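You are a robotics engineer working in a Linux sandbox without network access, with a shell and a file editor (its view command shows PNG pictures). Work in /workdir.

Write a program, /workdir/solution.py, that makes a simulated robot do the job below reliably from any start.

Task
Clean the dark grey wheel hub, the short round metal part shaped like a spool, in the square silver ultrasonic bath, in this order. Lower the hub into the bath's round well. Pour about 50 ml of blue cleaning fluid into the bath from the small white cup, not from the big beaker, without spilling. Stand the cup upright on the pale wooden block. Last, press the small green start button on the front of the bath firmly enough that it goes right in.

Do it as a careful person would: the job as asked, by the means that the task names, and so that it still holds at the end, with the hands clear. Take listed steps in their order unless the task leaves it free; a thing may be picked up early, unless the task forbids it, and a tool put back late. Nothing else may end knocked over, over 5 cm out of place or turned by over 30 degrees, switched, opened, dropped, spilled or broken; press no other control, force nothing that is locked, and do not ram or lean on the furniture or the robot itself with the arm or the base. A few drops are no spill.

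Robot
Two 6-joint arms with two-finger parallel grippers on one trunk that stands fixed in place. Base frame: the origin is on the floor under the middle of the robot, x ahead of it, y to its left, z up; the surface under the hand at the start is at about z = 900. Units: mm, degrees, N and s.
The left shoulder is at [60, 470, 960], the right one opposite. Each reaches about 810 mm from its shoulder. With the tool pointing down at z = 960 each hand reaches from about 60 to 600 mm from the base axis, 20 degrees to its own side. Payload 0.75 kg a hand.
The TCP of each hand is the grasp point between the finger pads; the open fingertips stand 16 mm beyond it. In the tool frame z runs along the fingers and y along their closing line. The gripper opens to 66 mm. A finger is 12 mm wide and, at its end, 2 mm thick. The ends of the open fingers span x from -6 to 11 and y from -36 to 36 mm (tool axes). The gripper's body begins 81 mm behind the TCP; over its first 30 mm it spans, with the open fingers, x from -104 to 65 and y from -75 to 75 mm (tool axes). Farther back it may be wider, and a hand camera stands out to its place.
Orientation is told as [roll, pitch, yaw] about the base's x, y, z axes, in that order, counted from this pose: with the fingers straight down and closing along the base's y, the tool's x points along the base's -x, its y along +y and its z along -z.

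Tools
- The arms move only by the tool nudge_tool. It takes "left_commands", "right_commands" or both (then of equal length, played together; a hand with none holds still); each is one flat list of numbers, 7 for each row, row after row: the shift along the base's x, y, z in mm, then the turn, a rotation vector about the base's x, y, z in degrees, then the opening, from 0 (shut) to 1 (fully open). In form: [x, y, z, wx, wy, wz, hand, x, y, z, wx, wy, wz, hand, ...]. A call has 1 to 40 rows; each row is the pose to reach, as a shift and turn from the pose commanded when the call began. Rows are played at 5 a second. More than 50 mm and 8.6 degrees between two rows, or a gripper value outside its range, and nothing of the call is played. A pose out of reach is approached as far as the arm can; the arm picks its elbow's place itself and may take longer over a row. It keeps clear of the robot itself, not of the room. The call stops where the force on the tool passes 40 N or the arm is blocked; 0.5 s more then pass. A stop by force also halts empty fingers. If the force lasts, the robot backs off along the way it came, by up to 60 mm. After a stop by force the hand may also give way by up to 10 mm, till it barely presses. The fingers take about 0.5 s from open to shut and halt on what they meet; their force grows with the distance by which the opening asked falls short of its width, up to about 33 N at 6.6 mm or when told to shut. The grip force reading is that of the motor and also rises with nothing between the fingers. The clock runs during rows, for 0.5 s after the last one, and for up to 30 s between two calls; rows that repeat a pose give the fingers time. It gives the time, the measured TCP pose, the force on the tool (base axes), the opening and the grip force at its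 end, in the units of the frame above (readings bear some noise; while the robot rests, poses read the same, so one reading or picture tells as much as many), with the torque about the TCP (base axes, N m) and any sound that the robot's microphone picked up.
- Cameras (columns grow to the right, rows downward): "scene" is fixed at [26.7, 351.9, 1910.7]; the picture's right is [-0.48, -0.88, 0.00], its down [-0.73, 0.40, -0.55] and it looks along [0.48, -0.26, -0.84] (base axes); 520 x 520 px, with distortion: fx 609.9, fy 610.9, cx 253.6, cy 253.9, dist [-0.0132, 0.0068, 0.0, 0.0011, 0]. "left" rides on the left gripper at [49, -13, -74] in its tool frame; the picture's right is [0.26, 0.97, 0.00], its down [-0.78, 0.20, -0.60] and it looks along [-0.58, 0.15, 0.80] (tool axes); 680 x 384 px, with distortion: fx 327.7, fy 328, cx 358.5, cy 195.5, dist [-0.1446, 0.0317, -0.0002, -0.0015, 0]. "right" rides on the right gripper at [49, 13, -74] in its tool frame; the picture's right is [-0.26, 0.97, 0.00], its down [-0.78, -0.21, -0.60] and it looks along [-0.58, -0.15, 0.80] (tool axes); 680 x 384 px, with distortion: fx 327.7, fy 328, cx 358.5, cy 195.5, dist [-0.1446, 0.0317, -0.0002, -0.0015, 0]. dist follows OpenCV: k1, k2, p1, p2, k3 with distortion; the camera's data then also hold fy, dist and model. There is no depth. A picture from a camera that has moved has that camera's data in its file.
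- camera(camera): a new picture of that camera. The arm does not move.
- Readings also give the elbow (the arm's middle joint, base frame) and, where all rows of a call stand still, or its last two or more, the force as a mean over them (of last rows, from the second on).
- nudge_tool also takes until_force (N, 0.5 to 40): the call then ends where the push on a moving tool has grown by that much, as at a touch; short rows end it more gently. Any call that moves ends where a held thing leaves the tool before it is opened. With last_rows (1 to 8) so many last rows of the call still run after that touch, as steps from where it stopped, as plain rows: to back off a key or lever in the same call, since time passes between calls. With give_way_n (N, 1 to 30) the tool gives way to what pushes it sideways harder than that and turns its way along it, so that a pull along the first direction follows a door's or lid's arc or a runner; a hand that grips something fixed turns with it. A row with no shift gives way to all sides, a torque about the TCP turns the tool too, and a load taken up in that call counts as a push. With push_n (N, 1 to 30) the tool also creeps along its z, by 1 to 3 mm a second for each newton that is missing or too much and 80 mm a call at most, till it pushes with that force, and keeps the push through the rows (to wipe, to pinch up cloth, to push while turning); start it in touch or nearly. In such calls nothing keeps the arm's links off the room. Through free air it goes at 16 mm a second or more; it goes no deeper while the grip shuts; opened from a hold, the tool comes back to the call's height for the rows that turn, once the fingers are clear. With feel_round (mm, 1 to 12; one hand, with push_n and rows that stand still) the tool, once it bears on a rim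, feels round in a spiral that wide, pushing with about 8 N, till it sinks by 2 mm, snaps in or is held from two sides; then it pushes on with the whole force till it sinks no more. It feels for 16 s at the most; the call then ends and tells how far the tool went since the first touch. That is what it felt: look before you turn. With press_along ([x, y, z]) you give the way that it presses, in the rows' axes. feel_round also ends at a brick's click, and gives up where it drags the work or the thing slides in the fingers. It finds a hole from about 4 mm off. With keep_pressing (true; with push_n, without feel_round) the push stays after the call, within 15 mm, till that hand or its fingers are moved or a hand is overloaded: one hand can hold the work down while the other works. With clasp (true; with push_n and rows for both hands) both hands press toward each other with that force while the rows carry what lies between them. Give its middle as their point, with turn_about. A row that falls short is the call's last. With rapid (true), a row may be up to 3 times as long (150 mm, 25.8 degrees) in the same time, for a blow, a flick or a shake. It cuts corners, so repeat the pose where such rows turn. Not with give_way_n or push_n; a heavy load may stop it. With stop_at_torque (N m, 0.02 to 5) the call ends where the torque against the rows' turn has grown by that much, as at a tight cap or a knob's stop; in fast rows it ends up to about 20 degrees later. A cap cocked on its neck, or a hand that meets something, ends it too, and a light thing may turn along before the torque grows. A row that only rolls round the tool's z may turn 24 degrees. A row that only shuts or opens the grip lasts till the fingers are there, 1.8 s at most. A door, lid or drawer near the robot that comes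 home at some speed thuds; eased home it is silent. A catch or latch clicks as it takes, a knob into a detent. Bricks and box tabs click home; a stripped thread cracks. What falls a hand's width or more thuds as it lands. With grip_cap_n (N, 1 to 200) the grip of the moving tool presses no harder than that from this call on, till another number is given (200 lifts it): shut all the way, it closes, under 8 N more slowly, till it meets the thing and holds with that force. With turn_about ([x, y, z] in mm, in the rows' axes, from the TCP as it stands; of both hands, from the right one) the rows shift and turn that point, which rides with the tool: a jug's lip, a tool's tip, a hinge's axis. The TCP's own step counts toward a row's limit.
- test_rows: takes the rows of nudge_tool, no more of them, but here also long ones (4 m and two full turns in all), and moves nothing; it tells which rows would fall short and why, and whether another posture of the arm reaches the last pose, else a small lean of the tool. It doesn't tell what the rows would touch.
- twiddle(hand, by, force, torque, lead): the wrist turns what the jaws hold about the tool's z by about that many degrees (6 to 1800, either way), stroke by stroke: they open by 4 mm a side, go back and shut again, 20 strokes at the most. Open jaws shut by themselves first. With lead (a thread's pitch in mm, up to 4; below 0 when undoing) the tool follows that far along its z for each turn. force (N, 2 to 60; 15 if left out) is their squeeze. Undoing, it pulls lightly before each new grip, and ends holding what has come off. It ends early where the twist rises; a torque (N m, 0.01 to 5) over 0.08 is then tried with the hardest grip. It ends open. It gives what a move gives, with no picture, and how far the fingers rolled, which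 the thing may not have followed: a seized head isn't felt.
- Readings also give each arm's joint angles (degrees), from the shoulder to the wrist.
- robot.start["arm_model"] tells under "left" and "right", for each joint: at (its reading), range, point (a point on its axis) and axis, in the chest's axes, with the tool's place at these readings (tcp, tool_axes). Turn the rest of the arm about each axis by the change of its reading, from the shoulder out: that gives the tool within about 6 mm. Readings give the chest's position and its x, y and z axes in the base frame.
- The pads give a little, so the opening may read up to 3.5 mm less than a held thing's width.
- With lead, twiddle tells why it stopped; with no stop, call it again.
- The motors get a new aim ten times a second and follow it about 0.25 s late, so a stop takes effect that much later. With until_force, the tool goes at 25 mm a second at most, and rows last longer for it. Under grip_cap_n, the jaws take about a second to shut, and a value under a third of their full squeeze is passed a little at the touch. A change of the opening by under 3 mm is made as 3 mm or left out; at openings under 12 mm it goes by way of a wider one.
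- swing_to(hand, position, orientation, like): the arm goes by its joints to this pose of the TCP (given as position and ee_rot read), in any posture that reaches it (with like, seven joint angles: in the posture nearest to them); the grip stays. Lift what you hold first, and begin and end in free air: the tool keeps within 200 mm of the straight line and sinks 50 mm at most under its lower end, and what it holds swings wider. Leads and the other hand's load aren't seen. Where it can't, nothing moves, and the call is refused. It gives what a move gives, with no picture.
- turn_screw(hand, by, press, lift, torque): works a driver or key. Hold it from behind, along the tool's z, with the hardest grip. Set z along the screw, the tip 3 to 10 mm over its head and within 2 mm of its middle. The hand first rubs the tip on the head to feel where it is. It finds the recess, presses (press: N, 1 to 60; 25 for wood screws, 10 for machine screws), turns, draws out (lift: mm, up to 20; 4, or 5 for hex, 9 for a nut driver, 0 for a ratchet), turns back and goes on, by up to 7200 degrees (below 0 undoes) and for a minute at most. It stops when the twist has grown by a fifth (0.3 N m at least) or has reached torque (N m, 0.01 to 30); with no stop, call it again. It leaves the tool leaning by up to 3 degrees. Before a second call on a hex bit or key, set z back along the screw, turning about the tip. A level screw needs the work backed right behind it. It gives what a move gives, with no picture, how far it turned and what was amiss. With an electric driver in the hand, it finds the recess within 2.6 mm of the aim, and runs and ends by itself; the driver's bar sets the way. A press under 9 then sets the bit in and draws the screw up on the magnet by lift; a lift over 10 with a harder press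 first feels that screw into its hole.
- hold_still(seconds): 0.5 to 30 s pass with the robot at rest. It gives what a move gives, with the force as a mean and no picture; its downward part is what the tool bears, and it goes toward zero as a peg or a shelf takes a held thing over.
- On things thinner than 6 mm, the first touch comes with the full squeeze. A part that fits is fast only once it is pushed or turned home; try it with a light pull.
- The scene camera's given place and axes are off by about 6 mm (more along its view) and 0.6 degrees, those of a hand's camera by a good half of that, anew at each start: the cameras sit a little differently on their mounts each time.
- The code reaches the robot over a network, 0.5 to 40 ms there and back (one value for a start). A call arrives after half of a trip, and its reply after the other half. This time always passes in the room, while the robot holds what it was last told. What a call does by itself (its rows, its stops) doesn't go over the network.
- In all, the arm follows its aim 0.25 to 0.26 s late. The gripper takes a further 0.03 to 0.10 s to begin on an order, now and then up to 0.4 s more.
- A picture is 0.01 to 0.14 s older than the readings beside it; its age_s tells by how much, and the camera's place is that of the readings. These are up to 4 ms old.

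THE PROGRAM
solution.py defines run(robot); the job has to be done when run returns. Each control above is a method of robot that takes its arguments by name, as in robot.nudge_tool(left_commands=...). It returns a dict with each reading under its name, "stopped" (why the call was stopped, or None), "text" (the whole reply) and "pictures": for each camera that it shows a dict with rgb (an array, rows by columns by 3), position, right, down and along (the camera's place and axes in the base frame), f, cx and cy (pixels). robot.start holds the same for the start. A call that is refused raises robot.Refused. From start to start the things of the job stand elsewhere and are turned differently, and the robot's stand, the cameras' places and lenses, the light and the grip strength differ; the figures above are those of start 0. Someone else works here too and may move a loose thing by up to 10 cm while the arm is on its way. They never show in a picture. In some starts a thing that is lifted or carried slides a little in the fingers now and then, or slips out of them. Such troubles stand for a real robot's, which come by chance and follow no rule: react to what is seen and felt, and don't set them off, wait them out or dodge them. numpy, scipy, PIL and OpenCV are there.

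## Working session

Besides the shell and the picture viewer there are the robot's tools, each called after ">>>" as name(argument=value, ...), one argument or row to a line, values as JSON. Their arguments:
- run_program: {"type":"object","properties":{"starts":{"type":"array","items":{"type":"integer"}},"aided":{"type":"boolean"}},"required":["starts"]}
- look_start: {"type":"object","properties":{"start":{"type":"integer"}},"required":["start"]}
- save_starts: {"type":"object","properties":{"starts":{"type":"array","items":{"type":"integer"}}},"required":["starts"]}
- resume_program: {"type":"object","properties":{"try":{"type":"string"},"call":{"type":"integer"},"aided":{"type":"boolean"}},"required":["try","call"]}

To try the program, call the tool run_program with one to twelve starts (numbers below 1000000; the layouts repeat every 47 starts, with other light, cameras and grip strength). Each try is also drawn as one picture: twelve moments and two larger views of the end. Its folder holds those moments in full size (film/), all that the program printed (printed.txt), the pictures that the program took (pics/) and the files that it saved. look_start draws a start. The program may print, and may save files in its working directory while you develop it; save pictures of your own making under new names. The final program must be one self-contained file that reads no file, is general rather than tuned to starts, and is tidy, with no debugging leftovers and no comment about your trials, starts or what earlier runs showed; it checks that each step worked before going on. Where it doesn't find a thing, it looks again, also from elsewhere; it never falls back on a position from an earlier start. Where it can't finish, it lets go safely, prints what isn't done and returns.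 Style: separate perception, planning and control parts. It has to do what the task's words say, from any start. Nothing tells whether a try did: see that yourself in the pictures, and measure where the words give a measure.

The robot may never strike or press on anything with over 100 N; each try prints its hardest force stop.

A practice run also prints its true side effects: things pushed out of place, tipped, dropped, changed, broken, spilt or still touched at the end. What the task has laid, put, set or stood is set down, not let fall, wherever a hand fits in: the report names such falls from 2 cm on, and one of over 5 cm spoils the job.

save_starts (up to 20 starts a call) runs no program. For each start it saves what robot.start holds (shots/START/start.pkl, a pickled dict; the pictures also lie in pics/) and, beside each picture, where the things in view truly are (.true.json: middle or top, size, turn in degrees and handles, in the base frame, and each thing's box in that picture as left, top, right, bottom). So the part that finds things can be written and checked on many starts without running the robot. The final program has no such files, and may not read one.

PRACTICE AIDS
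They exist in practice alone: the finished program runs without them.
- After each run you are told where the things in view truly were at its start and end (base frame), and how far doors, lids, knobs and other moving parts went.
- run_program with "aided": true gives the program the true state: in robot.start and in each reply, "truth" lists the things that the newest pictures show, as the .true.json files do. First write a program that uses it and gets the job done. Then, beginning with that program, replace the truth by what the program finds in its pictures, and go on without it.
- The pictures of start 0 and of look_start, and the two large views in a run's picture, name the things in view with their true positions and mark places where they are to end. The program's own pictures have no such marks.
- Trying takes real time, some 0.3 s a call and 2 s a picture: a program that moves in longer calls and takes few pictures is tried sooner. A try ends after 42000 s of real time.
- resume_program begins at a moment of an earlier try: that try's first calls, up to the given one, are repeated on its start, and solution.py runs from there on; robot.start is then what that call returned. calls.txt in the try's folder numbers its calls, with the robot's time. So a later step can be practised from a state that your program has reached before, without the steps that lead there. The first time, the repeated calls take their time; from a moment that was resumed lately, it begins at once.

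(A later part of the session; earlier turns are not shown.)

```bash
cd /workdir && ls && wc -l src/*.py && ls runs | tail -12 && cat dev/build.py
```

```text
dev
old
pics
runs
shots
solution.py
src
start0
tab.py
viz
   121 src/a_head.py
   574 src/b_percep.py
   607 src/c_plan.py
   243 src/d_control.py
   612 src/e_job.py
  2157 total
038_start973
038_start976
038_start979
039_start967
040_start1000
040_start1003
040_start1006
040_start1009
041_start1000
041_start1003
041_start1006
041_start1009
import sys,glob,base64,pickle
# usage: build.py [final] [extra.py ...] [ckpt.pkl]
args=sys.argv[1:]; final='final' in args
parts=[open(f).read() for f in sorted(glob.glob('/workdir/src/*.py'))]
if final:
    text='\n\n'.join(parts); text=''.join(l for l in text.splitlines(True) if '# DEV' not in l)
else:
    text='\n\n'.join(parts+[open('/workdir/dev/devlib.py').read()]+[open(a).read() for a in args if a.endswith('.py')])
    ck=[a for a in args if a.endswith('.pkl')]
    if ck:
        b=open(ck[0],'rb').read(); print('call',pickle.loads(b)['calls'])
        text+='\ndef run(robot):\n    resumed(dev_restore(robot,%r))\n'%base64.b64encode(b).decode()
    text+='''
_run = run
def run(robot):
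    try: _run(Counted(robot))
    finally: dev_dump()
'''
open('/workdir/solution.py','w').write(text)
compile(text,'solution.py','exec')
```

```bash
cd /workdir && cat src/e_job.py
```

```text
# ----------------------------------------------------------------------------
# Control: looking
# ----------------------------------------------------------------------------

LOOSE_AREA, BATH_AREA = np.array([(170.0, -475.0), (660.0, 475.0)]), np.array([(450.0, -500.0), (830.0, 500.0)])
WATCH_SPREAD, MOUNT_SEEN = (50, 50, 3, 1, 1, 20), 0.85
MOST_MOVED = 130.0  # how far from its last place a thing is sought in the same picture


def area_of(shape, flank):
    """Where on the bench a thing is sought; the small things toward the working arm's side."""
    return BATH_AREA if shape is BATH else LOOSE_AREA + [0.0, 145.0 * flank]


class HandCamera:
    def __init__(self, robot, arm, things):
        self.robot, self.arm, self.things = robot, arm, things
        view = View(robot.start["pictures"][arm.side])
        self.mount, self.mount_support = arm.home.inverse() @ view.pose, SEEN
        self.adjust(view, arm.home)

    def adjust(self, view, tool):
        """Corrects the camera's place on the hand, till a picture has clearly borne it out."""
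        if self.mount_support < MOUNT_SEEN and self.arm.width > FULL_OPENING - 1:
            fingers = locate_fingers(view, tool)
            say("MOUNT", self.arm.side, round(fingers.support, 2)) if fingers.support < MOUNT_SEEN else None  # DEV
            if fingers.support > self.mount_support:
                self.mount, self.mount_support = fingers.pose.inverse() @ view.pose, fingers.support
                view.pose = tool @ self.mount

    def view(self, over_cup=False):
        """A new picture; the fingers are masked unless the cup's mouth lies in front of them."""
        reply, tool = self.robot.camera(camera=self.arm.side), self.arm.tool
        view = View(reply["pictures"][self.arm.side])
        view.pose = tool @ self.mount
        self.adjust(view, tool)
        if not over_cup:
            hide_fingers(view, tool, self.arm.width)
        dev_pic(self.arm, self.arm.side, reply, view, "")  # DEV
        return view


class Eyes(HandCamera):
    """The working hand's camera; each look at a standing thing also corrects the arm's readings."""

    def __init__(self, robot, arm, things):
        super().__init__(robot, arm, things)
        self.offsets = {}

    def look(self, shape, around=MOST_MOVED, height=BENCH_Z, least_in_view=0.25):
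        """Finds a standing thing near where it was last seen; tells whether it is there."""
        believed = self.things[shape].upright(shape.pivot)
        view = self.view(over_cup=shape is CUP and length(believed.at - self.arm.tool.at) < 70)
        sighting = locate(view, shape, self.things, believed.shifted(UP * (height - believed.at[2])), around, HAND_SPREAD)
        dev_fit(shape, sighting)  # DEV
        doubtful = sighting.in_view < 0.7 and length((sighting.pose.at - believed.at)[:2]) > 30
        if sighting.support < (WELL_SEEN if doubtful else SEEN) or sighting.in_view < least_in_view:
            return False
        if shape is CUP: print("  fluid", measure_fluid(view, sighting.pose))  # DEV
        calibration, seen = self.arm.calibration, self.arm.tool.inverse() @ sighting.pose
        noise = np.hypot([0.6, 0.6, 1.0 + length(seen.at) / 60], sighting.doubt[[4, 3, 2]])
        calibration.learn(self.arm.q, seen, height, noise)
        pose = self.arm.tool @ seen
        self.things[shape] = pose.upright(shape.pivot) if pose.lean > 2.0 else pose
        self.offsets[shape] = calibration.offsets
        print("     offsets", calibration.offsets.round(1), "now", pose.at.round(1), round(pose.lean, 1), "doubt", sighting.doubt.round(1))  # DEV
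        return True

    def recall(self, shape):
        """Goes back to the corrections that held where this thing was last looked at."""
        self.arm.calibration.offsets = self.offsets[shape]

    def held(self, shape, grip):
        """The tool in the frame of the thing that it holds, or None if that is unclear, and the picture."""
        view = self.view(over_cup=shape is CUP)
        sighting = locate_held(view, shape, self.arm.tool, grip)
        dev_fit(shape, sighting, "held")  # DEV
        return sighting.pose.inverse() @ self.arm.tool if sighting.support > SEEN else None, view


class Watch(HandCamera):
    """The idle hand's camera, which stands still and tells whether things have been moved."""

    def __init__(self, robot, arm, things):
        super().__init__(robot, arm, things)
        self.noted = {}

    def park(self):
        """Turns the camera to the bath and the block, and the bench round them."""
        kinematics, offsets = self.arm.kinematics, np.arange(-90, 91, 30)
        groups = [self.things[shape].place(lattice(offsets, offsets, heights))
                  for shape, heights in ((BATH, (40, 140)), (BLOCK, (20, 100))) if shape in self.things]
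        self.arm.swing(kinematics.inverse(plan_watch(kinematics, self.view(), self.mount, groups)))
        self.noted = {}

    def note(self, shape):
        """Keeps where this camera is as judged by a thing that the working hand has just looked at."""
        view, believed = self.view(), self.things[shape].upright(shape.pivot)
        yaws = [bearing_of(believed.axes[:, 0]) + turned for turned in (-5, 0, 5)]
        sighting = locate(view, shape, self.things, believed, 70.0, (50, 50, 20, 3, 3, 6), yaws)
        dev_fit(shape, sighting, "note")  # DEV
        self.noted.pop(shape, None)
        if sighting.support > SEEN:
            self.noted[shape] = believed @ sighting.pose.inverse() @ view.pose, sighting.support

    def view_by(self, shape, hidden):
        view = self.view()
        view.pose = self.noted[shape][0]
        for points in hidden:
            view.hide(points)
        dev_pose(view)  # DEV
        return view

    def moved(self, shape, hidden):
        """Tells whether a noted thing now stands elsewhere, and takes up its new place."""
        if shape not in self.noted:
            return False
        view, believed, support = self.view_by(shape, hidden), self.things[shape].upright(shape.pivot), self.noted[shape][1]
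        sighting = refine(view, shape, believed, WATCH_SPREAD, 4)
        dev_fit(shape, sighting, "check")  # DEV
        if sighting.support < 0.85 * support:
            found = search(view, shape, self.things, believed.at[:2] - 120, believed.at[:2] + 120, [BENCH_Z], WATCH_SPREAD)
            dev_fit(shape, found, "search")  # DEV
            if found.support > max(sighting.support + 0.1, SEEN) and found.in_view > 0.3:
                sighting = found
        if sighting.support < SEEN or length((sighting.pose.at - believed.at)[:2]) < 6:
            return False
        self.things[shape] = standing(*sighting.pose.at[:2], believed.at[2], bearing_of(sighting.pose.axes[:, 0]))
        return True

    def sees_cup_on_block(self):
        if BLOCK not in self.noted:
            return False
        sighting = refine(self.view_by(BLOCK, []), CUP, self.things[CUP].upright(), (15, 15, 3, 2, 2, 1), 8)
        dev_fit(CUP, sighting, "stands")  # DEV
        return sighting.support > SEEN and on_block(self.things[BLOCK], sighting.pose)


def on_block(block, cup):
    x, y, z = block.upright(BLOCK.pivot).local(cup.at)
    return cup.lean < 8 and abs(z - BLOCK_HEIGHT) < 12 and np.all(np.abs([x, y]) < BLOCK_HALF - 12)


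# ----------------------------------------------------------------------------
# Control: the steps of the job
# ----------------------------------------------------------------------------

DOSE, DOSE_SHORTFALL = 50.0, 12.0
POUR_RATE, POUR_MARGIN = 35.0, 16.0
BRISK = 3.0
HUB_FORCE, CUP_FORCE = 200.0, 16.0
FIRM_PINCH, LEAST_PINCH = 7.8, 6.0  # mm of the bearing between the fingers
BEARING_FLATS = 29.8  # the opening reads less than this where the fingers lie flat on the bearing
PRESS_DEPTH, PRESS_STEP = 7.0, 7.0  # the button clicks early; one step more takes it right in
PRESS_TRAIL = 2.5  # the soft arm lands about so much inward of and below its aim as it reaches out
MOST_CUP_TURN = 10.0  # a cup that turns farther in the fingers as it is lifted is taken anew
DOWNWARD_VIEWS, ROLLED_VIEWS, WELL_VIEWS = (5, 15, -5, 25, 35), (45, 55, 65, 75, 35), (20, 25, 30)  # tilts of the hand


def required(plan, what):
    if plan is None:
        raise Setback("there is no way to " + what)
    return plan


class Job:
    def __init__(self, robot):
        self.robot, self.things, self.surveys = robot, {}, []
        self.assign(Arm(robot, "left"), Arm(robot, "right"))
        self.held = self.grip = self.grip_width = self.clear_spot = self.hub_spot = None
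        self.full = self.volume = self.ending = None

    def assign(self, working, watching):
        self.arm, self.kinematics = working, working.kinematics
        self.eyes, self.watch = Eyes(self.robot, working, self.things), Watch(self.robot, watching, self.things)
        self.side = self.kinematics.flank  # to which side of the arm's plane the hand swings when it holds the cup

    def hand_over(self):
        """Lets the other arm work if that is nearer to the bath; tells whether it is."""
        other, bath = self.watch.arm, self.things.get(BATH)
        if not bath or other.kinematics.distance(bath.at) >= self.kinematics.distance(bath.at):
            return False
        self.step_aside()
        self.assign(other, self.arm)
        self.survey([BATH, BEAKER, CUP, HUB, BLOCK])
        return True

    def step_aside(self):
        aside = self.kinematics.swung(self.arm.home, 45.0 * self.kinematics.flank)
        if length(self.arm.tool.at - self.arm.home.at) > 5:
            self.arm.travel(aside, HUB_TRAVEL_Z)
        else:
            self.arm.swing(self.kinematics.inverse(aside))

    # Finding things

    def survey(self, shapes):
        """Finds things roughly with the scene camera, with the arm out of its sight lines."""
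        self.step_aside()
        reply = self.robot.camera(camera="scene")
        view = View(reply["pictures"]["scene"])
        self.surveys.append(view)
        dev_pic(self.arm, "scene", reply, view, "")  # DEV
        for shape in shapes:
            sighting = search(view, shape, self.things, *area_of(shape, self.kinematics.flank), [BENCH_Z], SCENE_SPREAD)
            dev_fit(shape, sighting)  # DEV
            self.things.pop(shape, None)
            if sighting.support > SEEN:
                self.things[shape] = sighting.pose

    def turn_to(self, point, distance, tilts, side=0):
        """Brings the hand's camera to see a point; tells whether there is a way to."""
        pose = plan_view(self.kinematics, self.eyes.mount, self.things, point, distance, tilts, side)
        if pose:
            self.arm.travel(pose, TRAVEL_Z)
        return pose is not None

    def sweep(self, shape):
        """Seeks a thing all over the bench with the hand's camera."""
        (low, high), sightings = area_of(shape, self.kinematics.flank), []
        for share in (0.75, 0.5, 0.25):
            point = np.array([(low[0] + high[0]) / 2, low[1] + share * (high[1] - low[1]), BENCH_Z])
            if self.turn_to(point, 380, DOWNWARD_VIEWS):
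                corners, heights = np.clip([point[:2] - 260, point[:2] + 260], low, high), BENCH_Z + np.array([0, -18, 18])
                sightings.append(search(self.eyes.view(), shape, self.things, *corners, heights, HAND_SPREAD))
                dev_fit(shape, sightings[-1], "sweep")  # DEV
        if sightings and best_seen(sightings).support > SEEN:
            self.things[shape] = best_seen(sightings).pose

    def visit(self, shape, distance, side=0, height=BENCH_Z, around=MOST_MOVED):
        """Looks at a thing from close by; tells whether it is there."""
        point = self.things[shape].place(shape.pivot * 0.7)
        turned = side and self.turn_to(point, distance, ROLLED_VIEWS, side) or self.turn_to(point, distance, DOWNWARD_VIEWS)
        return turned and self.eyes.look(shape, around, height)

    def find(self, shape, distance, side=0):
        """Visits a thing; if it is not where it was, seeks it from above and then all over the bench."""
        for seek in (None, lambda: self.survey([shape]), lambda: self.sweep(shape)):
            if seek:
                seek()
            if shape in self.things and self.visit(shape, distance, side):
                return
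        self.things.pop(shape, None)
        raise Setback("the %s is nowhere to be seen" % shape.name)

    def confirm(self, shape):
        """Looks at the thing that the hand is closing in on; it must not have gone from its place."""
        former = self.things[shape]
        if not self.eyes.look(shape, around=20.0) or length((self.things[shape].at - former.at)[:2]) > 12:
            raise Setback("the %s is no longer where it was" % shape.name)

    def in_the_way(self):
        """What the working hand and its load hide from the watching camera."""
        tool = self.arm.tool
        return [hand_points(tool, self.arm.width), (tool @ self.grip.inverse()).place(CUP_BODY if self.held is CUP else HUB_BODY)]

    # Taking and letting go

    def lift(self, shape, width):
        """Lifts the thing that the fingers have shut on."""
        arm = self.arm
        print("width", arm.width, arm.reply[arm.side + "_grasp_force"])  # DEV
        if abs(arm.width - width) > 5:
            raise Setback("the fingers have missed the " + shape.name)
        self.held, self.grip, self.grip_width = shape, self.things.pop(shape).inverse() @ arm.tool, arm.width
        self.note_clear_spot()
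        arm.move(arm.tool.shifted(30 * UP), pace=0.6)
        self.check_grip()

    def note_clear_spot(self):
        """Keeps the place under the held thing, and how the fingers' closing line runs, in case it has to be set down."""
        tool = self.arm.tool
        self.clear_spot = standing(*(tool @ self.grip.inverse()).at[:2], BENCH_Z, bearing_of(tool.axes[:, 1]))

    def on_clear_spot(self):
        return self.clear_spot @ standing(0, 0, 0, -bearing_of(self.grip.axes[:, 1])) @ self.grip

    def check_grip(self):
        """Sees how the held thing sits now; if the picture is unclear, the fingers must not have felt it slide."""
        if self.arm.width < 20:
            raise Setback("the %s has slipped out" % self.held.name)
        grip, view = self.eyes.held(self.held, self.grip)
        if grip:
            self.grip, self.grip_width = grip, self.arm.width
        elif abs(self.arm.width - self.grip_width) > 1.0:
            raise Setback("the %s has slid in the fingers" % self.held.name)
        print("     grip", self.grip.at.round(1), "tilt %.1f" % (180 - self.grip.lean), "width", self.arm.width, "t", self.arm.reply["t"], "pinch", pinched_height(self.grip))  # DEV
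        return view

    def release(self, opening):
        """The motion that lets go of the thing where it stands."""
        self.things[self.held], self.held = self.arm.tool @ self.grip.inverse(), None
        return Motion(self.arm).relax().fingers(opening, 1)

    def let_go(self):
        """Sets down what the hand still holds on the last clear spot, and draws the hand back."""
< truncated lines 297-325 >
...sit(LYING_HUB, 220, around=28.0):
            raise Setback("the hub does not lie where it seemed to")
        grip = required(plan_waist_grip(self.kinematics, things), "reach the lying hub")
        spot = things[LYING_HUB].at if self.hub_spot is None else self.hub_spot
        arm.travel(backed(things[LYING_HUB] @ grip, 70), TRAVEL_Z, within=3.0)
        arm.opening = WAIST_OPENING
        for back in (45, 20, 0):
            self.confirm(LYING_HUB)
            arm.move(backed(things[LYING_HUB] @ grip, back), within=1.5 if back else None, pace=0.6, free=back > 0)
            print("  off", (backed(things[LYING_HUB] @ grip, back).local(arm.tool.at)).round(1))  # DEV
        arm.grip(HUB_FORCE)
        say("  waist", arm.width)  # DEV
        self.lift(LYING_HUB, 2 * WAIST_RADIUS)
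        down, back = required(plan_righting(self.kinematics, things, self.grip, spot), "stand the hub up")
        arm.travel(down.shifted(25 * UP), TRAVEL_Z, within=3.0)
        if not arm.lower(down):
            raise Setback("the bench does not bear the hub")
        arm.move(back, pace=0.4, free=False, after=self.release(FULL_OPENING).hold(2))
        things[HUB] = standing(*things.pop(LYING_HUB).at[:2])

    def take_hub(self, tilt):
        arm, things = self.arm, self.things
        things.pop(LYING_HUB, None)
        if not self.succeeds(lambda: self.find(HUB, 220)):
            self.right_hub()
            self.find(HUB, 220)
        if not (CUP in things and self.eyes.look(CUP, around=30.0, least_in_view=0.5)):
            self.find(CUP, 260)
            self.find(HUB, 220)
        heading, self.hub_spot = required(plan_hub_grip(self.kinematics, things, tilt), "reach the hub"), things[HUB].at
        arm.move(backed(on(things[HUB], hub_grip(heading, tilt)), 45, 15), within=3.0)
        self.confirm(HUB)
        self.pinch_bearing(hub_grip(heading, tilt))
        skew = np.interp(arm.width, (FLAT_WIDTH, SKEW_WIDTH), (0.0, MOST_SKEW))
        for turned in (skew, -skew):
            if arm.width > FLAT_WIDTH + 0.6:
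                self.pinch_bearing(hub_grip(heading + turned, tilt))
        self.lift(HUB, 2 * BEARING_RADIUS - 1)
        self.check_pinch()

    def pinch_bearing(self, grip):
        """Sets the fingertips down on the hub's shoulder, as deep beside the bearing as they go, and shuts them."""
        arm, things = self.arm, self.things
        opened = Motion(arm).relax().fingers(HUB_OPENING, 2).through(backed(arm.tool, 0, 6))
        arm.move(backed(on(things[HUB], grip), 0, 15), within=1.5, after=opened)
        self.confirm(HUB)
        for _ in range(5):
            arm.move(backed(on(things[HUB], grip), 0, 7), within=1.3)
            arm.move(backed(on(things[HUB], grip), 0, -2.5), free=False)
            self.confirm(HUB)
            print("  off", (about_z(-bearing_of(grip.axes[:, 2])) @ (arm.tool.at - on(things[HUB], grip).at)).round(1), "pinch", pinched_height(things[HUB].inverse() @ arm.tool))  # DEV
            if pinched_height(things[HUB].inverse() @ arm.tool) > FIRM_PINCH:
                break
        arm.grip(HUB_FORCE)
        say("  closed on", arm.width)  # DEV

    def check_pinch(self):
        if pinched_height(self.grip) < LEAST_PINCH:
            raise Setback("the hub sits badly in the fingers")

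    def way_into_well(self, grip):
        return required(plan_well(self.kinematics, self.things[BATH], grip, self.side)[1], "reach into the well")

    def lower_hub(self):
        arm, things = self.arm, self.things
        if BATH not in things:
            self.find(BATH, 400)
        if self.sees_hub_in_well():
            return
        if CUP in things:
            self.side = (plan_cup_grip(self.kinematics, things, self.side) or (0, self.side))[1]
        if not (self.turn_to(things[BATH].place([-50.0, 0.0, 90.0]), 260, WELL_VIEWS) and self.eyes.look(BATH)):
            self.find(BATH, 400)
        self.watch.note(BATH)
        self.take_hub(required(plan_hub_tilt(self.kinematics, things[BATH], self.side), "reach into the well"))
        self.eyes.recall(BATH)
        low_way = plan_low_carry(self.kinematics, things, arm.tool, self.grip) if {CUP, BEAKER} <= set(things) else []
        print("  low way", [p.at.round(0) for p in low_way])  # DEV
        if low_way:
            arm.move(*low_way)
            self.note_clear_spot()
            self.check_grip()
            self.check_pinch()
        for _ in range(3):
            arm.travel(self.way_into_well(self.grip)[0], HUB_TRAVEL_Z, pace=1.8)
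            self.check_grip()
            if not self.watch.moved(BATH, self.in_the_way()):
                break
        way = self.way_into_well(self.grip)
        arm.move(*way[:-1], pace=0.8, slack=20.0)
        if not arm.lower(way[-1]):
            arm.move(*way[-2::-1], pace=0.8, slack=20.0)
            raise Setback("the well's floor does not bear the hub")
        self.check_grip()
        arm.perform(self.release(HUB_OPENING + 4), free=False)
        arm.move(*way[-2:1:-1], way[0], pace=0.8, slack=20.0)
        arm.opening = FULL_OPENING
        if not self.sees_hub_in_well():
            raise Setback("the hub is not to be seen in the well")

    def sees_hub_in_well(self):
        """Looks for the hub standing in the well and, failing that, from above for it lying there."""
        floor = self.things[BATH].upright().shifted(WELL_FLOOR_Z * UP)
        if length(self.things.setdefault(HUB, floor).at - floor.at) > BATH_HALF:
            return False
        if any(self.visit(HUB, distance, side, floor.at[2]) for distance, side in ((240, self.side), (260, 0))):
            return length(self.things[HUB].at - floor.at) < WELL_FLOOR_RADIUS
        self.survey([HUB])
        lying = HUB not in self.things and new_in_well(self.surveys[0], self.surveys[-1], self.things[BATH])
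        if lying:
            self.things[HUB] = lying.shifted((2 * HUB_RADIUS - HUB_TOP_Z) * UP)
        return bool(lying)

    def take_cup(self):
        arm, things = self.arm, self.things
        self.find(BLOCK, 220, self.side)
        self.watch.note(BLOCK)
        self.find(BATH, 260, self.side)
        self.watch.note(BATH)
        self.find(CUP, 200, self.side)
        heading, self.side = required(plan_cup_grip(self.kinematics, things, self.side), "reach the cup")
        grip = cup_grip(heading)
        required(plan_ending(self.kinematics, things, grip, self.side), "reach the block and the button")
        arm.travel(backed(on(things[CUP], grip), 20, 70), TRAVEL_Z, within=3.0)
        self.confirm(CUP)
        for back, up, within in ((50, 20, 2.0), (30, 0, 1.2), (0, 0, 1.2)):
            arm.move(backed(on(things[CUP], grip), back, up), within=within, pace=0.5)
            self.confirm(CUP)
            print("  off", (backed(on(things[CUP], grip), back, up).local(arm.tool.at)).round(1))  # DEV
        arm.grip(CUP_FORCE)
        self.lift(CUP, 2 * CUP_FOOT_RADIUS + 2)

    def gauge(self):
        """Measures the fluid in the held cup."""
        view = self.check_grip()
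        self.volume = required(measure_fluid(view, self.arm.tool @ self.grip.inverse()), "see the fluid")
        print("  fluid", round(self.volume, 1), "cup lean", round((self.arm.tool @ self.grip.inverse()).lean, 1), dev_true("cup", "tilt"))  # DEV

    def aim_pour(self):
        """Brings the cup over the well; gives the pour."""
        arm, kinematics = self.arm, self.kinematics
        self.eyes.recall(BATH)
        for _ in range(3):
            first, last = tilt_keeping(self.volume), tilt_leaving((self.full or self.volume) - DOSE)
            tilts = [first - POUR_MARGIN, first - 3, (first + last) / 2, last + 1]
            pour = required(plan_pour(kinematics, self.things, self.grip, self.side, tilts), "pour into the well")
            arm.travel(before_pour(kinematics, pour), TRAVEL_Z, pace=0.9)
            self.gauge()
            slid = length(self.grip.at - pour.grip.at) + abs(self.grip.lean - pour.grip.lean)
            if not self.watch.moved(BATH, self.in_the_way()) and slid < 5:
                break
        self.plan_ending()
        return pour

    def plan_ending(self):
        """Plans beforehand what follows the pour, so that the filled bath is started without delay."""
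        self.watch.moved(BLOCK, self.in_the_way())
        self.ending = required(plan_ending(self.kinematics, self.things, self.grip, self.side), "reach the block and the button")

    def stand_poses(self):
        return stand_poses(self.kinematics, self.grip, self.ending.spot, self.ending.heading)

    def tip(self, pour):
        """Tips the cup till it keeps just what is to stay in it, rights it and carries it over the block."""
        arm = self.arm
        arm.move(replace(pour, grip=self.grip).tool(tilt_keeping(self.volume) - POUR_MARGIN), within=3.0, pace=0.5, slack=35.0)
        self.check_grip()
        print("  cup lean", round((self.arm.tool @ self.grip.inverse()).lean, 1), dev_true("cup", "tilt"))  # DEV
        if not self.stand_poses():
            self.plan_ending()
        pour, last = Pour(arm.tool, self.grip, self.side), tilt_leaving(self.full - DOSE)
        say("POUR t", arm.reply["t"], "V %.1f last %.1f" % (self.volume, last))  # DEV
        last = dev_last(tilt_keeping(self.volume) - POUR_MARGIN, last)  # DEV
        motion = Motion(arm).relax().roll(pour.tool(last), POUR_RATE).hold(3).roll(pour.tool(last - POUR_MARGIN), 50.0)
        over = self.stand_poses()[0]
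        lifted, bent = after_pour(self.kinematics, pour, min(arm.wary_bend + 3, self.kinematics.bend(over)))
        motion.straight(lifted, BRISK).hold(2).straight(bent, BRISK)
        self.eyes.recall(BLOCK)
        arm.move(*route(self.kinematics, motion.tool, over, TRAVEL_Z), pace=BRISK, slack=TRAVEL_SLACK, after=motion)

    def pour(self):
        self.take_cup()
        if abs(self.grip.lean - cup_grip(0.0).lean) > MOST_CUP_TURN:
            self.let_go()
            self.take_cup()
        self.gauge()
        dev_checkpoint(self, "pour")  # DEV
        pour = self.aim_pour()
        self.full = self.full or self.volume
        for _ in range(3):
            self.tip(pour)
            self.gauge()
            say("LEFT %.1f poured %.1f" % (self.volume, self.full - self.volume), "t", self.arm.reply["t"])  # DEV
            if DEV_DRY: return  # DEV
            if self.full - self.volume > DOSE - DOSE_SHORTFALL or self.volume < 5:
                return
            self.eyes.recall(BATH)
            self.arm.travel(before_pour(self.kinematics, replace(pour, grip=self.grip)), TRAVEL_Z, pace=2.0)
            if self.watch.moved(BATH, self.in_the_way()):
                pour = self.aim_pour()
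        raise Setback("too little has been poured")

    def stand_cup(self):
        arm, kinematics = self.arm, self.kinematics
        if not self.held:
            self.take_cup()
        for _ in range(4):
            poses = not self.watch.moved(BLOCK, self.in_the_way()) and self.stand_poses()
            if poses and length((arm.tool.at - poses[0].at)[:2]) < 25:
                break
            self.plan_ending()
            self.eyes.recall(BLOCK)
            arm.travel(self.stand_poses()[0], TRAVEL_Z)
            self.check_grip()
        else:
            raise Setback("the cup does not come over the block")
        if not arm.lower(poses[1], pace=1.0):
            raise Setback("the block does not bear the cup")
        arm.move(withdrawn(kinematics, arm.tool), pace=1.5, slack=30.0, after=self.release(FULL_OPENING))
        self.eyes.recall(BATH)
        arm.travel(before_button(self.things[BATH].upright(), self.ending.press), TRAVEL_Z - 30, pace=BRISK)
        if not self.watch.sees_cup_on_block() and not (self.visit(CUP, 220, 0, BENCH_Z + BLOCK_HEIGHT)
                                                       and on_block(self.things[BLOCK], self.things[CUP])):
            raise Setback("the cup is not seen standing on the block")
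        arm.clicked = False

    def press_button(self):
        arm, things, axes = self.arm, self.things, self.ending.press
        if arm.clicked:
            return
        if BATH not in things:
            self.find(BATH, 400)
        for _ in range(3):
            ready = before_button(things[BATH].upright(), axes)
            if length(arm.tool.at - ready.at) > 25:
                arm.travel(ready, TRAVEL_Z)
            if not self.eyes.look(BATH, around=20.0):
                self.find(BATH, 400)
                axes = required(plan_press(self.kinematics, things)[1], "reach the button")
            elif length(arm.tool.at - before_button(things[BATH], axes).at) < 30:
                break
        else:
            raise Setback("the button is not to be seen")
        bath = things[BATH].shifted(PRESS_TRAIL * np.array([0.0, self.kinematics.flank, 1.0]))
        further = PRESS_STEP * bath.axes[:, 0]
        motion = Motion(arm).fingers(0.0, 1).through(press_pose(bath, axes, -14.0))
        arm.perform(motion.through(press_pose(bath, axes, PRESS_DEPTH), pace=0.6), free=False, grip_cap_n=200.0)
        for _ in range(3):
            say("PRESS", _, bath.local(arm.tool.at).round(1) - bath.local(press_pose(bath, axes).at).round(1), arm.clicked, arm.reply[arm.side + "_force"], "t", arm.reply["t"])  # DEV
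            if arm.clicked:
                break
            arm.perform(Motion(arm).push(further), free=False)
        back = before_button(bath, axes)
        arm.perform(Motion(arm).push(further).through(back, backed(back, 0, 70), pace=2.0))
        if not arm.clicked:
            raise Setback("the button has not clicked")

    def succeeds(self, action):
        try:
            action()
        except Exception as setback:  # whatever has gone wrong, the hand still has to let go safely
            print("Setback:", setback)
            say("SETBACK", self.arm.reply["t"], setback)  # DEV
            return False
        return True

    def attempt(self, step, tries):
        """Tries a step till it works; after a setback the hand lets go and draws back."""
        for _ in range(tries):
            if self.succeeds(step):
                return True
            if not any(self.succeeds(self.let_go) for _ in range(3)):
                break
        return False


def run(robot):
    job = Job(robot)
    steps = [("find the bath", job.look_round, 2), ("lower the hub into the well", job.lower_hub, 5),
             ("pour the fluid", job.pour, 4), ("stand the cup on the block", job.stand_cup, 2),
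             ("press the start button", job.press_button, 3)]
    for done, (_, step, tries) in enumerate(steps):
        if not job.attempt(step, tries):
            print("Not done:", "; ".join(name for name, _, _ in steps[done:]))
            say("NOT DONE", steps[done][0])  # DEV
            return
    print("Done: hub in the well, %.0f ml poured, cup on the block, start button pressed." % (job.full - job.volume))
    say("DONE t", job.arm.reply["t"])  # DEV
```

```bash
cd /workdir && sed -n 292,330p src/e_job.py; cat src/d_control.py
```

```text
        self.things[self.held], self.held = self.arm.tool @ self.grip.inverse(), None
        return Motion(self.arm).relax().fingers(opening, 1)

    def let_go(self):
        """Sets down what the hand still holds on the last clear spot, and draws the hand back."""
        arm = self.arm
        if self.held and arm.width > 20:
            self.eyes.recall(self.held)
            for _ in range(2):
                arm.travel(self.on_clear_spot().shifted(25 * UP), HUB_TRAVEL_Z, within=3.0)
                self.grip = self.eyes.held(self.held, self.grip)[0] or self.grip
            arm.lower(self.on_clear_spot())
            arm.perform(self.release(FULL_OPENING), free=False)
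        self.held = None
        motion = Motion(arm).fingers(FULL_OPENING, 1)
        arm.perform(motion.through(withdrawn(self.kinematics, arm.tool)) if arm.tool.at[2] < TRAVEL_Z else motion)

    # The steps

    def look_round(self):
        self.survey([BATH, BEAKER, CUP, HUB, BLOCK])
        self.hand_over()
        self.find(BATH, 400)
        if self.hand_over():
            self.find(BATH, 400)
        self.succeeds(lambda: self.find(BEAKER, 280))
        self.watch.park()

    def right_hub(self):
        """Takes the hub that has fallen on its side by its waist and stands it up where it last stood."""
        arm, things = self.arm, self.things
        area = area_of(HUB, self.kinematics.flank)
        things[LYING_HUB] = required(fallen_hub(self.surveys[0], self.surveys[-1], things, *area), "find the hub")
        if not self.visit(LYING_HUB, 220, around=28.0):
            raise Setback("the hub does not lie where it seemed to")
        grip = required(plan_waist_grip(self.kinematics, things), "reach the lying hub")
        spot = things[LYING_HUB].at if self.hub_spot is None else self.hub_spot
        arm.travel(backed(things[LYING_HUB] @ grip, 70), TRAVEL_Z, within=3.0)
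        arm.opening = WAIST_OPENING
# ----------------------------------------------------------------------------
# Control: the arm
# ----------------------------------------------------------------------------

ROW_SHIFT, ROW_JOINT_TURNS = 18.0, np.array([4.0, 3.0, 4.0, 6.0, 4.0, 9.0])  # for each row, at a pace of 1
PLAIN_ROW, MOST_ROW_TURN, ROWS_A_CALL = (49.0, 8.4), 23.0, 40
STRETCHED_PACE = 1.6
JOINT_FRICTION = np.array([0.12, 0.7, 0.5, 0.25, 0.22, 0.22])  # degrees by which a joint trails its command
MOST_SAG = np.array([1.0, 5.0, 4.0, 2.5, 3.0, 2.5])


class Setback(Exception):
    """A step has gone wrong; a new attempt may mend that."""


def friction_share(bend):
    """How large friction reads as a force at this bend of the elbow, against its peak at 20 degrees."""
    ratio = math.sin(math.radians(bend / 2)) / math.sin(math.radians(10.0))
    return 2 * ratio / (1 + ratio ** 2)


def eased(count, depth):
    """Shares of a way for so many rows, slower at both ends."""
    shares = np.linspace(0, 1, 1 + count)
    return shares - depth * np.sin(2 * np.pi * shares) / (2 * np.pi)


class Motion:
    """Rows of joint commands to be played in one go; each leads the wanted angles by the joints' friction and sag."""

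    def __init__(self, arm):
        self.arm, self.kinematics = arm, arm.kinematics
        self.q, self.lead, self.opening = arm.q, arm.command - arm.q, arm.opening
        self.senses, self.rows = np.zeros(6), []

    @property
    def offsets(self):
        return self.arm.calibration.offsets

    @property
    def tool(self):
        return self.kinematics.forward(self.q + self.offsets)

    def path(self, poses):
        path = [self.q + self.offsets]
        for pose in poses:
            path += self.kinematics.way(path[-1], pose)
        return np.array(path) - self.offsets

    def hold(self, rows):
        self.rows += [np.r_[self.q + self.lead, self.opening]] * rows
        return self

    def fingers(self, opening, rows=0):
        self.opening = opening
        return self.hold(rows)

    def relax(self):
        """Takes back the lead, so that the joints press on nothing."""
        self.lead, self.senses = self.arm.sag, np.zeros(6)
        return self.hold(1)

    def push(self, shift):
        """Shifts the command further into what the tool touches."""
        command = self.q + self.lead
        self.lead = self.kinematics.way(command, self.kinematics.forward(command).shifted(shift))[-1] - self.q
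        return self.hold(2)

    def step(self, before, q, least):
        arm, moving = self.arm, np.abs(q - before) > least
        self.q, self.senses = q, np.where(moving, np.sign(q - before), self.senses)
        self.lead = np.where(moving, arm.sag + self.senses * arm.friction, self.lead)
        if moving[1] != moving[2] and q[2] - self.kinematics.crank < arm.wary_bend:
            busy, idle = (1, 2) if moving[1] else (2, 1)
            self.lead[idle], self.senses[idle] = arm.sag[idle] + 0.3 * self.senses[busy] * arm.friction[idle], 0.0
        self.hold(1)

    def along(self, path, pace=1.0, slack=15.0):
        for number, leg in enumerate(self.kinematics.legs(path, slack, self.arm.wary_bend)):
            self.hold(2 if number else 0)
            shifts, turns = self.kinematics.strides(leg)
            rows = np.c_[shifts / ROW_SHIFT, np.abs(np.diff(leg, axis=0)) / ROW_JOINT_TURNS].max(1) + 1e-6
            stretched = np.minimum(leg[1:, 2], leg[:-1, 2]) - self.kinematics.crank < self.arm.wary_bend
            marks = np.r_[0.0, np.cumsum(rows / np.where(stretched, min(pace, STRETCHED_PACE), pace))]
            for count in itertools.count(1 + int(max(marks[-1], turns.sum() / MOST_ROW_TURN))):
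                angles = resampled(leg, marks, marks[-1] * eased(count, 0.4 if pace < 2 else 0.6))
                if self.kinematics.strides(angles)[1].max() < MOST_ROW_TURN:
                    break
            for before, q in zip(angles, angles[1:]):
                self.step(before, q, 0.05 / len(angles))
        return self

    def through(self, *poses, pace=1.0, slack=15.0):
        return self.along(self.path(poses), pace, slack)

    def straight(self, q, pace):
        """Turns all joints evenly to these angles."""
        return self.along(np.linspace(self.q, q - self.offsets, 12), pace)

    def roll(self, pose, rate):
        """Turns the last joint alone to where this pose has it, at so many degrees a second."""
        change = np.eye(6)[5] * (self.kinematics.inverse(pose) - self.offsets - self.q)
        angles = self.q + eased(1 + int(5 * length(change) / rate), 0.5)[:, None] * change
        for before, q in zip(angles, angles[1:]):
            self.step(before, q, 1e-6)
        return self


class Arm:
    """Brings one arm's joints to wanted readings, and learns their friction and sag as it goes."""

    def __init__(self, robot, side):
        self.robot, self.side = robot, side
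        self.kinematics = Kinematics(robot.start, side)
        self.calibration = Calibration(self.kinematics)
        self.take(robot.start)
        self.command, self.opening, self.home = self.q, FULL_OPENING, self.tool
        self.sag, self.friction, self.senses = np.zeros(6), JOINT_FRICTION.copy(), np.zeros(6)
        self.false_forces, self.clicked = [], False

    def take(self, reply):
        self.reply, self.width = reply, reply[self.side + "_width"]
        self.q = self.kinematics.read(reply[self.side + "_joint angles"])

    @property
    def tool(self):
        return self.kinematics.forward(self.q + self.calibration.offsets)

    @property
    def wary_bend(self):
        """The elbow's bend below which the joints' friction may read as a force that stops the arm."""
        peak = np.percentile(self.false_forces, 85) if len(self.false_forces) > 3 else 45.0
        return max((bend for bend in range(20, 70) if peak * friction_share(bend) > 35.0), default=0)

    def within_limits(self, commands):
        return np.clip(commands, self.kinematics.limits[:, 0] + 6, self.kinematics.limits[:, 1] - 6)

    def swing(self, command):
        """Goes to a joint command in a way that makes the commanded pose known exactly."""
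        self.command = self.within_limits(command)
        pose, like = self.kinematics.forward(self.command), np.zeros(7)
        like[JOINTS] = self.command * self.kinematics.senses
        angles = Rotation.from_matrix(pose.axes @ TOOL_DOWN).as_euler("xyz", degrees=True)
        try:
            self.take(self.robot.swing_to(hand=self.side, position=pose.at.tolist(), orientation=angles.tolist(),
                                          like=like.tolist()))
        except self.robot.Refused as refusal:
            self.command = self.q
            raise Setback("the arm cannot swing there: %s" % refusal)
        dev_move(self, [self.command])  # DEV

    def play(self, rows, **options):
        """Plays rows of joint commands and openings; tells whether all of them ran."""
        commands = self.within_limits(rows[:, :6])
        poses = [self.kinematics.forward(q) for q in [self.command, *commands]]
        if np.any(self.kinematics.strides([self.command, *commands]).max(1) > PLAIN_ROW):
            options["rapid"] = True
        flat = np.ravel([np.r_[pose.at - poses[0].at, turn_vector(pose.axes @ poses[0].axes.T), opening / FULL_OPENING]
                         for pose, opening in zip(poses[1:], rows[:, 6])])
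        try:
            self.take(self.robot.nudge_tool(**{self.side + "_commands": flat.tolist()}, **options))
        except self.robot.Refused as refusal:
            raise Setback("a move was refused: %s" % refusal)
        self.command, self.opening = commands[-1], rows[-1, 6]
        self.clicked = self.clicked or "click" in str(self.reply.get("heard"))
        dev_move(self, commands)  # DEV
        return not self.reply["stopped"] and not any("out of reach" in key for key in self.reply)

    def perform(self, motion, free=True, **options):
        """Plays a motion and tells whether it ran to its end; a slip or a real obstacle is a setback."""
        start, rows = self.q, np.array(motion.hold(1).rows)
        for part in np.array_split(rows, -(-len(rows) // ROWS_A_CALL)):
            if not self.play(part, **options):
                reason = self.reply["stopped"] or "a pose is out of reach"
                self.swing(self.q + self.sag)
                if "left the tool" in reason or self.reply["stopped"] or self.q[2] - self.kinematics.crank > 65:
                    raise Setback(reason)
                self.false_forces = [max(self.false_forces + [40.0]) + 4] * 20
                return False
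        if free:
            self.learn(motion, short=np.abs(self.q - start).max() < 6)
        return True

    def learn(self, motion, short):
        """What a joint trails by in free air is its sag plus its friction; a short move back tells the two apart.

        Near full reach the elbow comes to rest anywhere within some degrees, which tells nothing.
        """
        senses, bend = motion.senses, self.q[2] - self.kinematics.crank
        lead = self.command - (self.q if bend > EASY_BEND - 5 else self.kinematics.with_elbow(self.q, motion.q[2]))
        surplus = senses * (lead - self.sag) - self.friction
        friction = self.friction + 0.35 * surplus * (short & (senses * self.senses < 0))
        self.friction = np.clip(friction, 0.4 * JOINT_FRICTION, 2.0 * JOINT_FRICTION)
        self.sag = np.clip(np.where(senses != 0, lead - senses * self.friction, self.sag), -MOST_SAG, MOST_SAG)
        self.senses = np.where(senses != 0, senses, self.senses)
        if senses[1] * senses[2] < 0 and bend < 100:
            self.false_forces.append(length(self.reply[self.side + "_force"]) / friction_share(bend))

    def follow(self, path, pace=1.0, slack=15.0, free=True, after=None):
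        """Leads the joints along a path, at once after another motion if one is given; takes it up again after a stop."""
        stalls = 0
        for _ in range(10):
            before = self.tool
            if self.perform((after or Motion(self)).along(path, pace, slack), free):
                return
            stalls = stalls + 1 if length(self.tool.at - before.at) < 5 else 0
            if stalls > 3:
                break
            nearest = np.abs(path - self.q)[:, :5].sum(1).argmin()
            path, after = np.vstack([self.q, path[min(nearest + 1, len(path) - 1):]]), None
        raise Setback("the arm is blocked")

    def move(self, *poses, within=None, pace=1.0, slack=15.0, free=True, after=None):
        """Moves the tool through poses and, if asked, homes in till it is within some mm of the last."""
        path = (after or Motion(self)).path(poses)
        self.follow(path, pace, slack, free, after)
        goal = self.kinematics.forward(path[-1] + self.calibration.offsets)
        dev_err(self, goal, 0)  # DEV
        for _ in range(6 if within else 0):
            tool = self.tool
            if max(length(goal.at - tool.at), 1.5 * length(turn_vector(goal.axes @ tool.axes.T))) < within:
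                break
            self.follow(np.array([self.q, path[-1]]))
            dev_err(self, goal, _ + 1)  # DEV

    def travel(self, pose, height, within=None, pace=1.3):
        """Moves the tool to a pose by way of a safe height."""
        self.move(*route(self.kinematics, self.tool, pose, height), within=within, pace=pace, slack=TRAVEL_SLACK)

    def lower(self, pose, pace=0.6):
        """Leads the tool below a pose till it stays behind; tells whether it is borne at about the pose's height."""
        above = np.inf
        for depth in (10.0, 18.0, 26.0):
            self.move(pose.shifted(-depth * UP), pace=pace, slack=25.0, free=False)
            before, above = above, self.tool.at[2] - pose.at[2]
            print("  lower", depth, (self.tool.at - pose.at).round(1), self.reply["t"])  # DEV
            if abs(above) < 4.0 or before - above < 2.5 or above + depth > 22.0:
                return above < 20.0
        return False

    def grip(self, force):
        """Shuts the fingers on a thing; a light grip takes longer."""
        self.perform(Motion(self).fingers(0.0, 3 if force > 30 else 7), grip_cap_n=force)
```

```bash
cd /workdir && grep -n "def \|^class " src/b_percep.py; sed -n '/^def brightening/,$p' src/b_percep.py | head -90; cat dev/force_drop.py
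```

```text
13:class View:
16:    def __init__(self, picture):
28:    def project(self, points):
38:    def index(self, pixels):
44:    def shows(self, pixels):
47:    def hide(self, points):
52:    def scale(self, point):
56:    def sample(self, pixels):
62:    def edge_directions(self, mix, blur):
83:def ring(radius, z, mix, count=36):
89:def line(start, end, mix, count):
95:def reversed_edge(edge):
99:def facing(edge, eye, taper=0.0):
105:def cone_sides(foot_radius, foot_z, top_radius, top_z, eye, mix, count):
116:def passes_at(points, eye, z):
123:def hub_outline(eye):
142:def placed(pose, outline):
146:def lying_hub_outline(eye):
158:def vessel_outline(eye, foot_radius, rim_radius, height):
168:def cup_outline(eye):
172:def beaker_outline(eye):
176:def box_sides(half, eye):
183:def block_outline(eye):
195:def button_outline(eye):
203:def bath_outline(eye):
223:def colours_at(view, pose, points):
228:def any_looks(view, pose):
232:def front_first(view, pose):
237:def bare_metal(view, pose):
243:def wood_colour(view, pose):
251:def white_rim(radius, height):
252:    def share(view, pose):
261:class Shape:
272:    def pivot(self):
289:class Sighting:
296:    def evidence(self):
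300:def trace(view, pose, outline):
307:def nearest_edges(view, pixels, normals, mixes, reach):
326:def fit(view, outline_of, pivot, guess, spread, reach):
355:def edge_scores(view, shape, pose, places, blur):
367:def candidates(view, shape, low, high, heights, yaws, things):
394:def refine(view, shape, guess, spread, reach):
399:def search(view, shape, things, low, high, heights, spread, yaws=None):
407:def best_seen(sightings):
411:def locate(view, shape, things, believed, around, spread, yaws=None):
428:def brightening(before, after, points):
434:def fallen_hub(before, after, things, low, high):
447:def new_in_well(before, after, bath):
456:def locate_held(view, shape, tool, grip):
461:    def guesses():
496:def finger_points(corners, side, opening):
500:def fingers_outline(opening):
510:def locate_fingers(view, tool):
514:    def fitted(guess):
520:def hide_fingers(view, tool, opening):
531:def cup_bore(z):
536:def cup_lining():
543:def fluid_volume(up, level):
553:def volume_kept(tilt):
559:def tilt_keeping(volume):
564:def measure_fluid(view, cup):
def brightening(before, after, points):
    """The logarithm of how much brighter these points look in the later of two pictures of a fixed camera."""
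    first, last = (np.log(view.sample(view.project(points)).mean(1) + NOISE_FLOOR) for view in (before, after))
    return last - first


def fallen_hub(before, after, things, low, high):
    """Where the hub lies on its side, sought where a patch of its size has changed between two pictures; or None."""
    xs, ys = (np.arange(a, b, 5.0) for a, b in zip(low, high))
    points = lattice(xs, ys, (BENCH_Z + HUB_RADIUS,))
    change = brightening(before, after, points)
    changed = ((np.abs(change - np.median(change)) > 0.12) & after.shows(after.project(points))).reshape(len(xs), len(ys))
    patches = cv2.GaussianBlur(1.0 * changed, (0, 0), 3) - cv2.GaussianBlur(1.0 * changed, (0, 0), 10)
    peaks = points[((patches == cv2.dilate(patches, np.ones((9, 9)))) & (patches > 0.3)).ravel(), :2]
    sightings = [search(after, LYING_HUB, things, peak - 44, peak + 44, [BENCH_Z], SCENE_SPREAD) for peak in peaks]
    print("  fallen", [(p.round(0), round(s.support, 2)) for p, s in zip(peaks, sightings)])  # DEV
    return best_seen(sightings).pose if sightings and best_seen(sightings).evidence > WELL_SEEN else None


def new_in_well(before, after, bath):
    """Where something dark has come into the well between two pictures of a fixed camera; None if nothing has."""
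    points = lattice(range(-64, 65, 4), range(-64, 65, 4), (WELL_FLOOR_Z,))
    points = bath.upright().place(points[np.linalg.norm(points[:, :2], axis=1) < 65])
    change = brightening(before, after, points + HUB_RADIUS * UP)
    darker = change < np.percentile(change, 60) - 0.3
    return standing(*points[darker].mean(0)) if darker.mean() > 0.1 else None


def locate_held(view, shape, tool, grip):
    """A sighting of a thing in the hand, which may have slid between the fingers or swung about their closing line."""
    believed = tool @ grip.inverse()
    scale = view.scale(believed.place(shape.pivot))

    def guesses():
        yield believed, np.divide(HELD_SPREAD, 8), 3
        yield believed, HELD_SPREAD, 4 * scale
        slides, ranked = lattice(range(-24, 25, 2), (0,), range(-24, 25, 2)) @ tool.axes.T, []
        slides = slides[np.linalg.norm(slides, axis=1) < 25]
        for swing in range(-30, 31, 6):
            swung = believed.nudged(np.r_[0, 0, 0, swing * tool.axes[:, 1]], grip.at)
            scores = edge_scores(view, shape, swung, swung.at + slides, scale)
            ranked += [(scores[k], swung.shifted(slides[k])) for k in np.argsort(-scores)[:4:3]]
        for _, guess in sorted(ranked, key=lambda pair: -pair[0]):
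            yield guess, HELD_SPREAD, 3 * scale

    best = Sighting(believed)
    for guess in guesses():
        sighting = refine(view, shape, *guess)
        between_fingers = abs(tool.local(sighting.pose.at)[1]) < 8
        if between_fingers and sighting.support > best.support + 0.03:
            best = sighting
        if best.support > SURELY_SEEN:
            break
    return best


# ----------------------------------------------------------------------------
# Perception: the hand in its own camera
# ----------------------------------------------------------------------------

FULL_OPENING = 66.0
FINGER_TIP_X, FINGER_TIP_Z = (-2.0, 8.5), 16.0
# Corners of a finger in the tool frame, with y counted from its tip's inner face.
FINGER_BLADE = np.array([[-2, 0, 16], [8.5, 0, 16], [8.5, 2.5, 16], [-19.5, 4.6, -35], [21, 4.6, -35],
                         [21.5, 19, -35], [-19.5, 19, -35]], float)
FINGER_ROOT = np.array([[x, y, z] for y in (1.5, 34.0) for x, z in ((24.5, -38), (29, -48), (29, -62), (-26, -52))])


def finger_points(corners, side, opening):
    return (corners + [0, opening / 2, 0]) * [1, side, 1]


def fingers_outline(opening):
    corners = np.array([[-19.5, 5.0, -35], [-2, 0.4, 16], [8.5, 0.4, 16], [8, 2.3, 16], [17, 13, -20]])
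    edges = []
    for side in (1, -1):
        a, b, c, d, e = finger_points(corners, side, opening)
        edge = np.vstack([line(a, b, DARK, 24), line(b, c, DARK, 7), line(d, e, DARK, 20)])
        edges.append(reversed_edge(edge) if side > 0 else edge)
    return np.vstack(edges)


def locate_fingers(view, tool):
    """A sighting of the tool by its open fingers, which tells where the camera truly sits on the hand."""
    outline, pivot, steps = fingers_outline(FULL_OPENING), tool.local(view.pose.at), (-9, -3, 3, 9)

    def fitted(guess):
        return fit(view, lambda eye: outline, pivot, guess, (6, 6, 6, 0.35, 0.35, 0.35), 14)

    return max((fitted(tool.shifted(shift)) for shift in lattice(steps, steps, steps)), key=lambda sighting: sighting.support)
_pinch = Job.check_pinch
def _drop(self):
    if getattr(self, 'dropped', False): return _pinch(self)
    self.dropped = True; arm, K = self.arm, self.kinematics
    rng = np.random.default_rng(int(arm.tool.at.sum() * 100)); hub0 = arm.tool.at.copy()
    for _ in range(3000):
        at = hub0 * [1, 1, 0] + [rng.uniform(0, 150), rng.uniform(-200, 150), 1000]
        pose = Pose(at, aim(rng.uniform(-180, 180), (180 - self.grip.lean) - 88))
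        pose = pose.shifted(UP * (903 - (pose @ self.grip.inverse()).place(HUB_BODY)[:, 2].min()))
        pose = pose.shifted(UP * max(0, 915 - hand_points(pose, 66)[:, 2].min()))
        if min(K.spare(pose), K.spare(pose.shifted(150 * UP))) > 0 and clearance(np.vstack([arm_points(K, pose, 66), (pose @ self.grip.inverse()).place(HUB_BODY)]), self.things) > 25: break
    else: say('NO DROP POSE'); return
    arm.travel(pose, TRAVEL_Z)
    say('DROP lean', (arm.tool @ self.grip.inverse()).lean, (arm.tool @ self.grip.inverse()).place(HUB_BODY)[:, 2].min())
    self.held = None
    arm.perform(Motion(arm).fingers(FULL_OPENING, 3)); arm.move(arm.tool.shifted(150 * UP))
    raise Setback('forced drop')
Job.check_pinch = _drop
Job.pour = Job.stand_cup = Job.press_button = lambda self: vars(self).update(full=0, volume=0)
```

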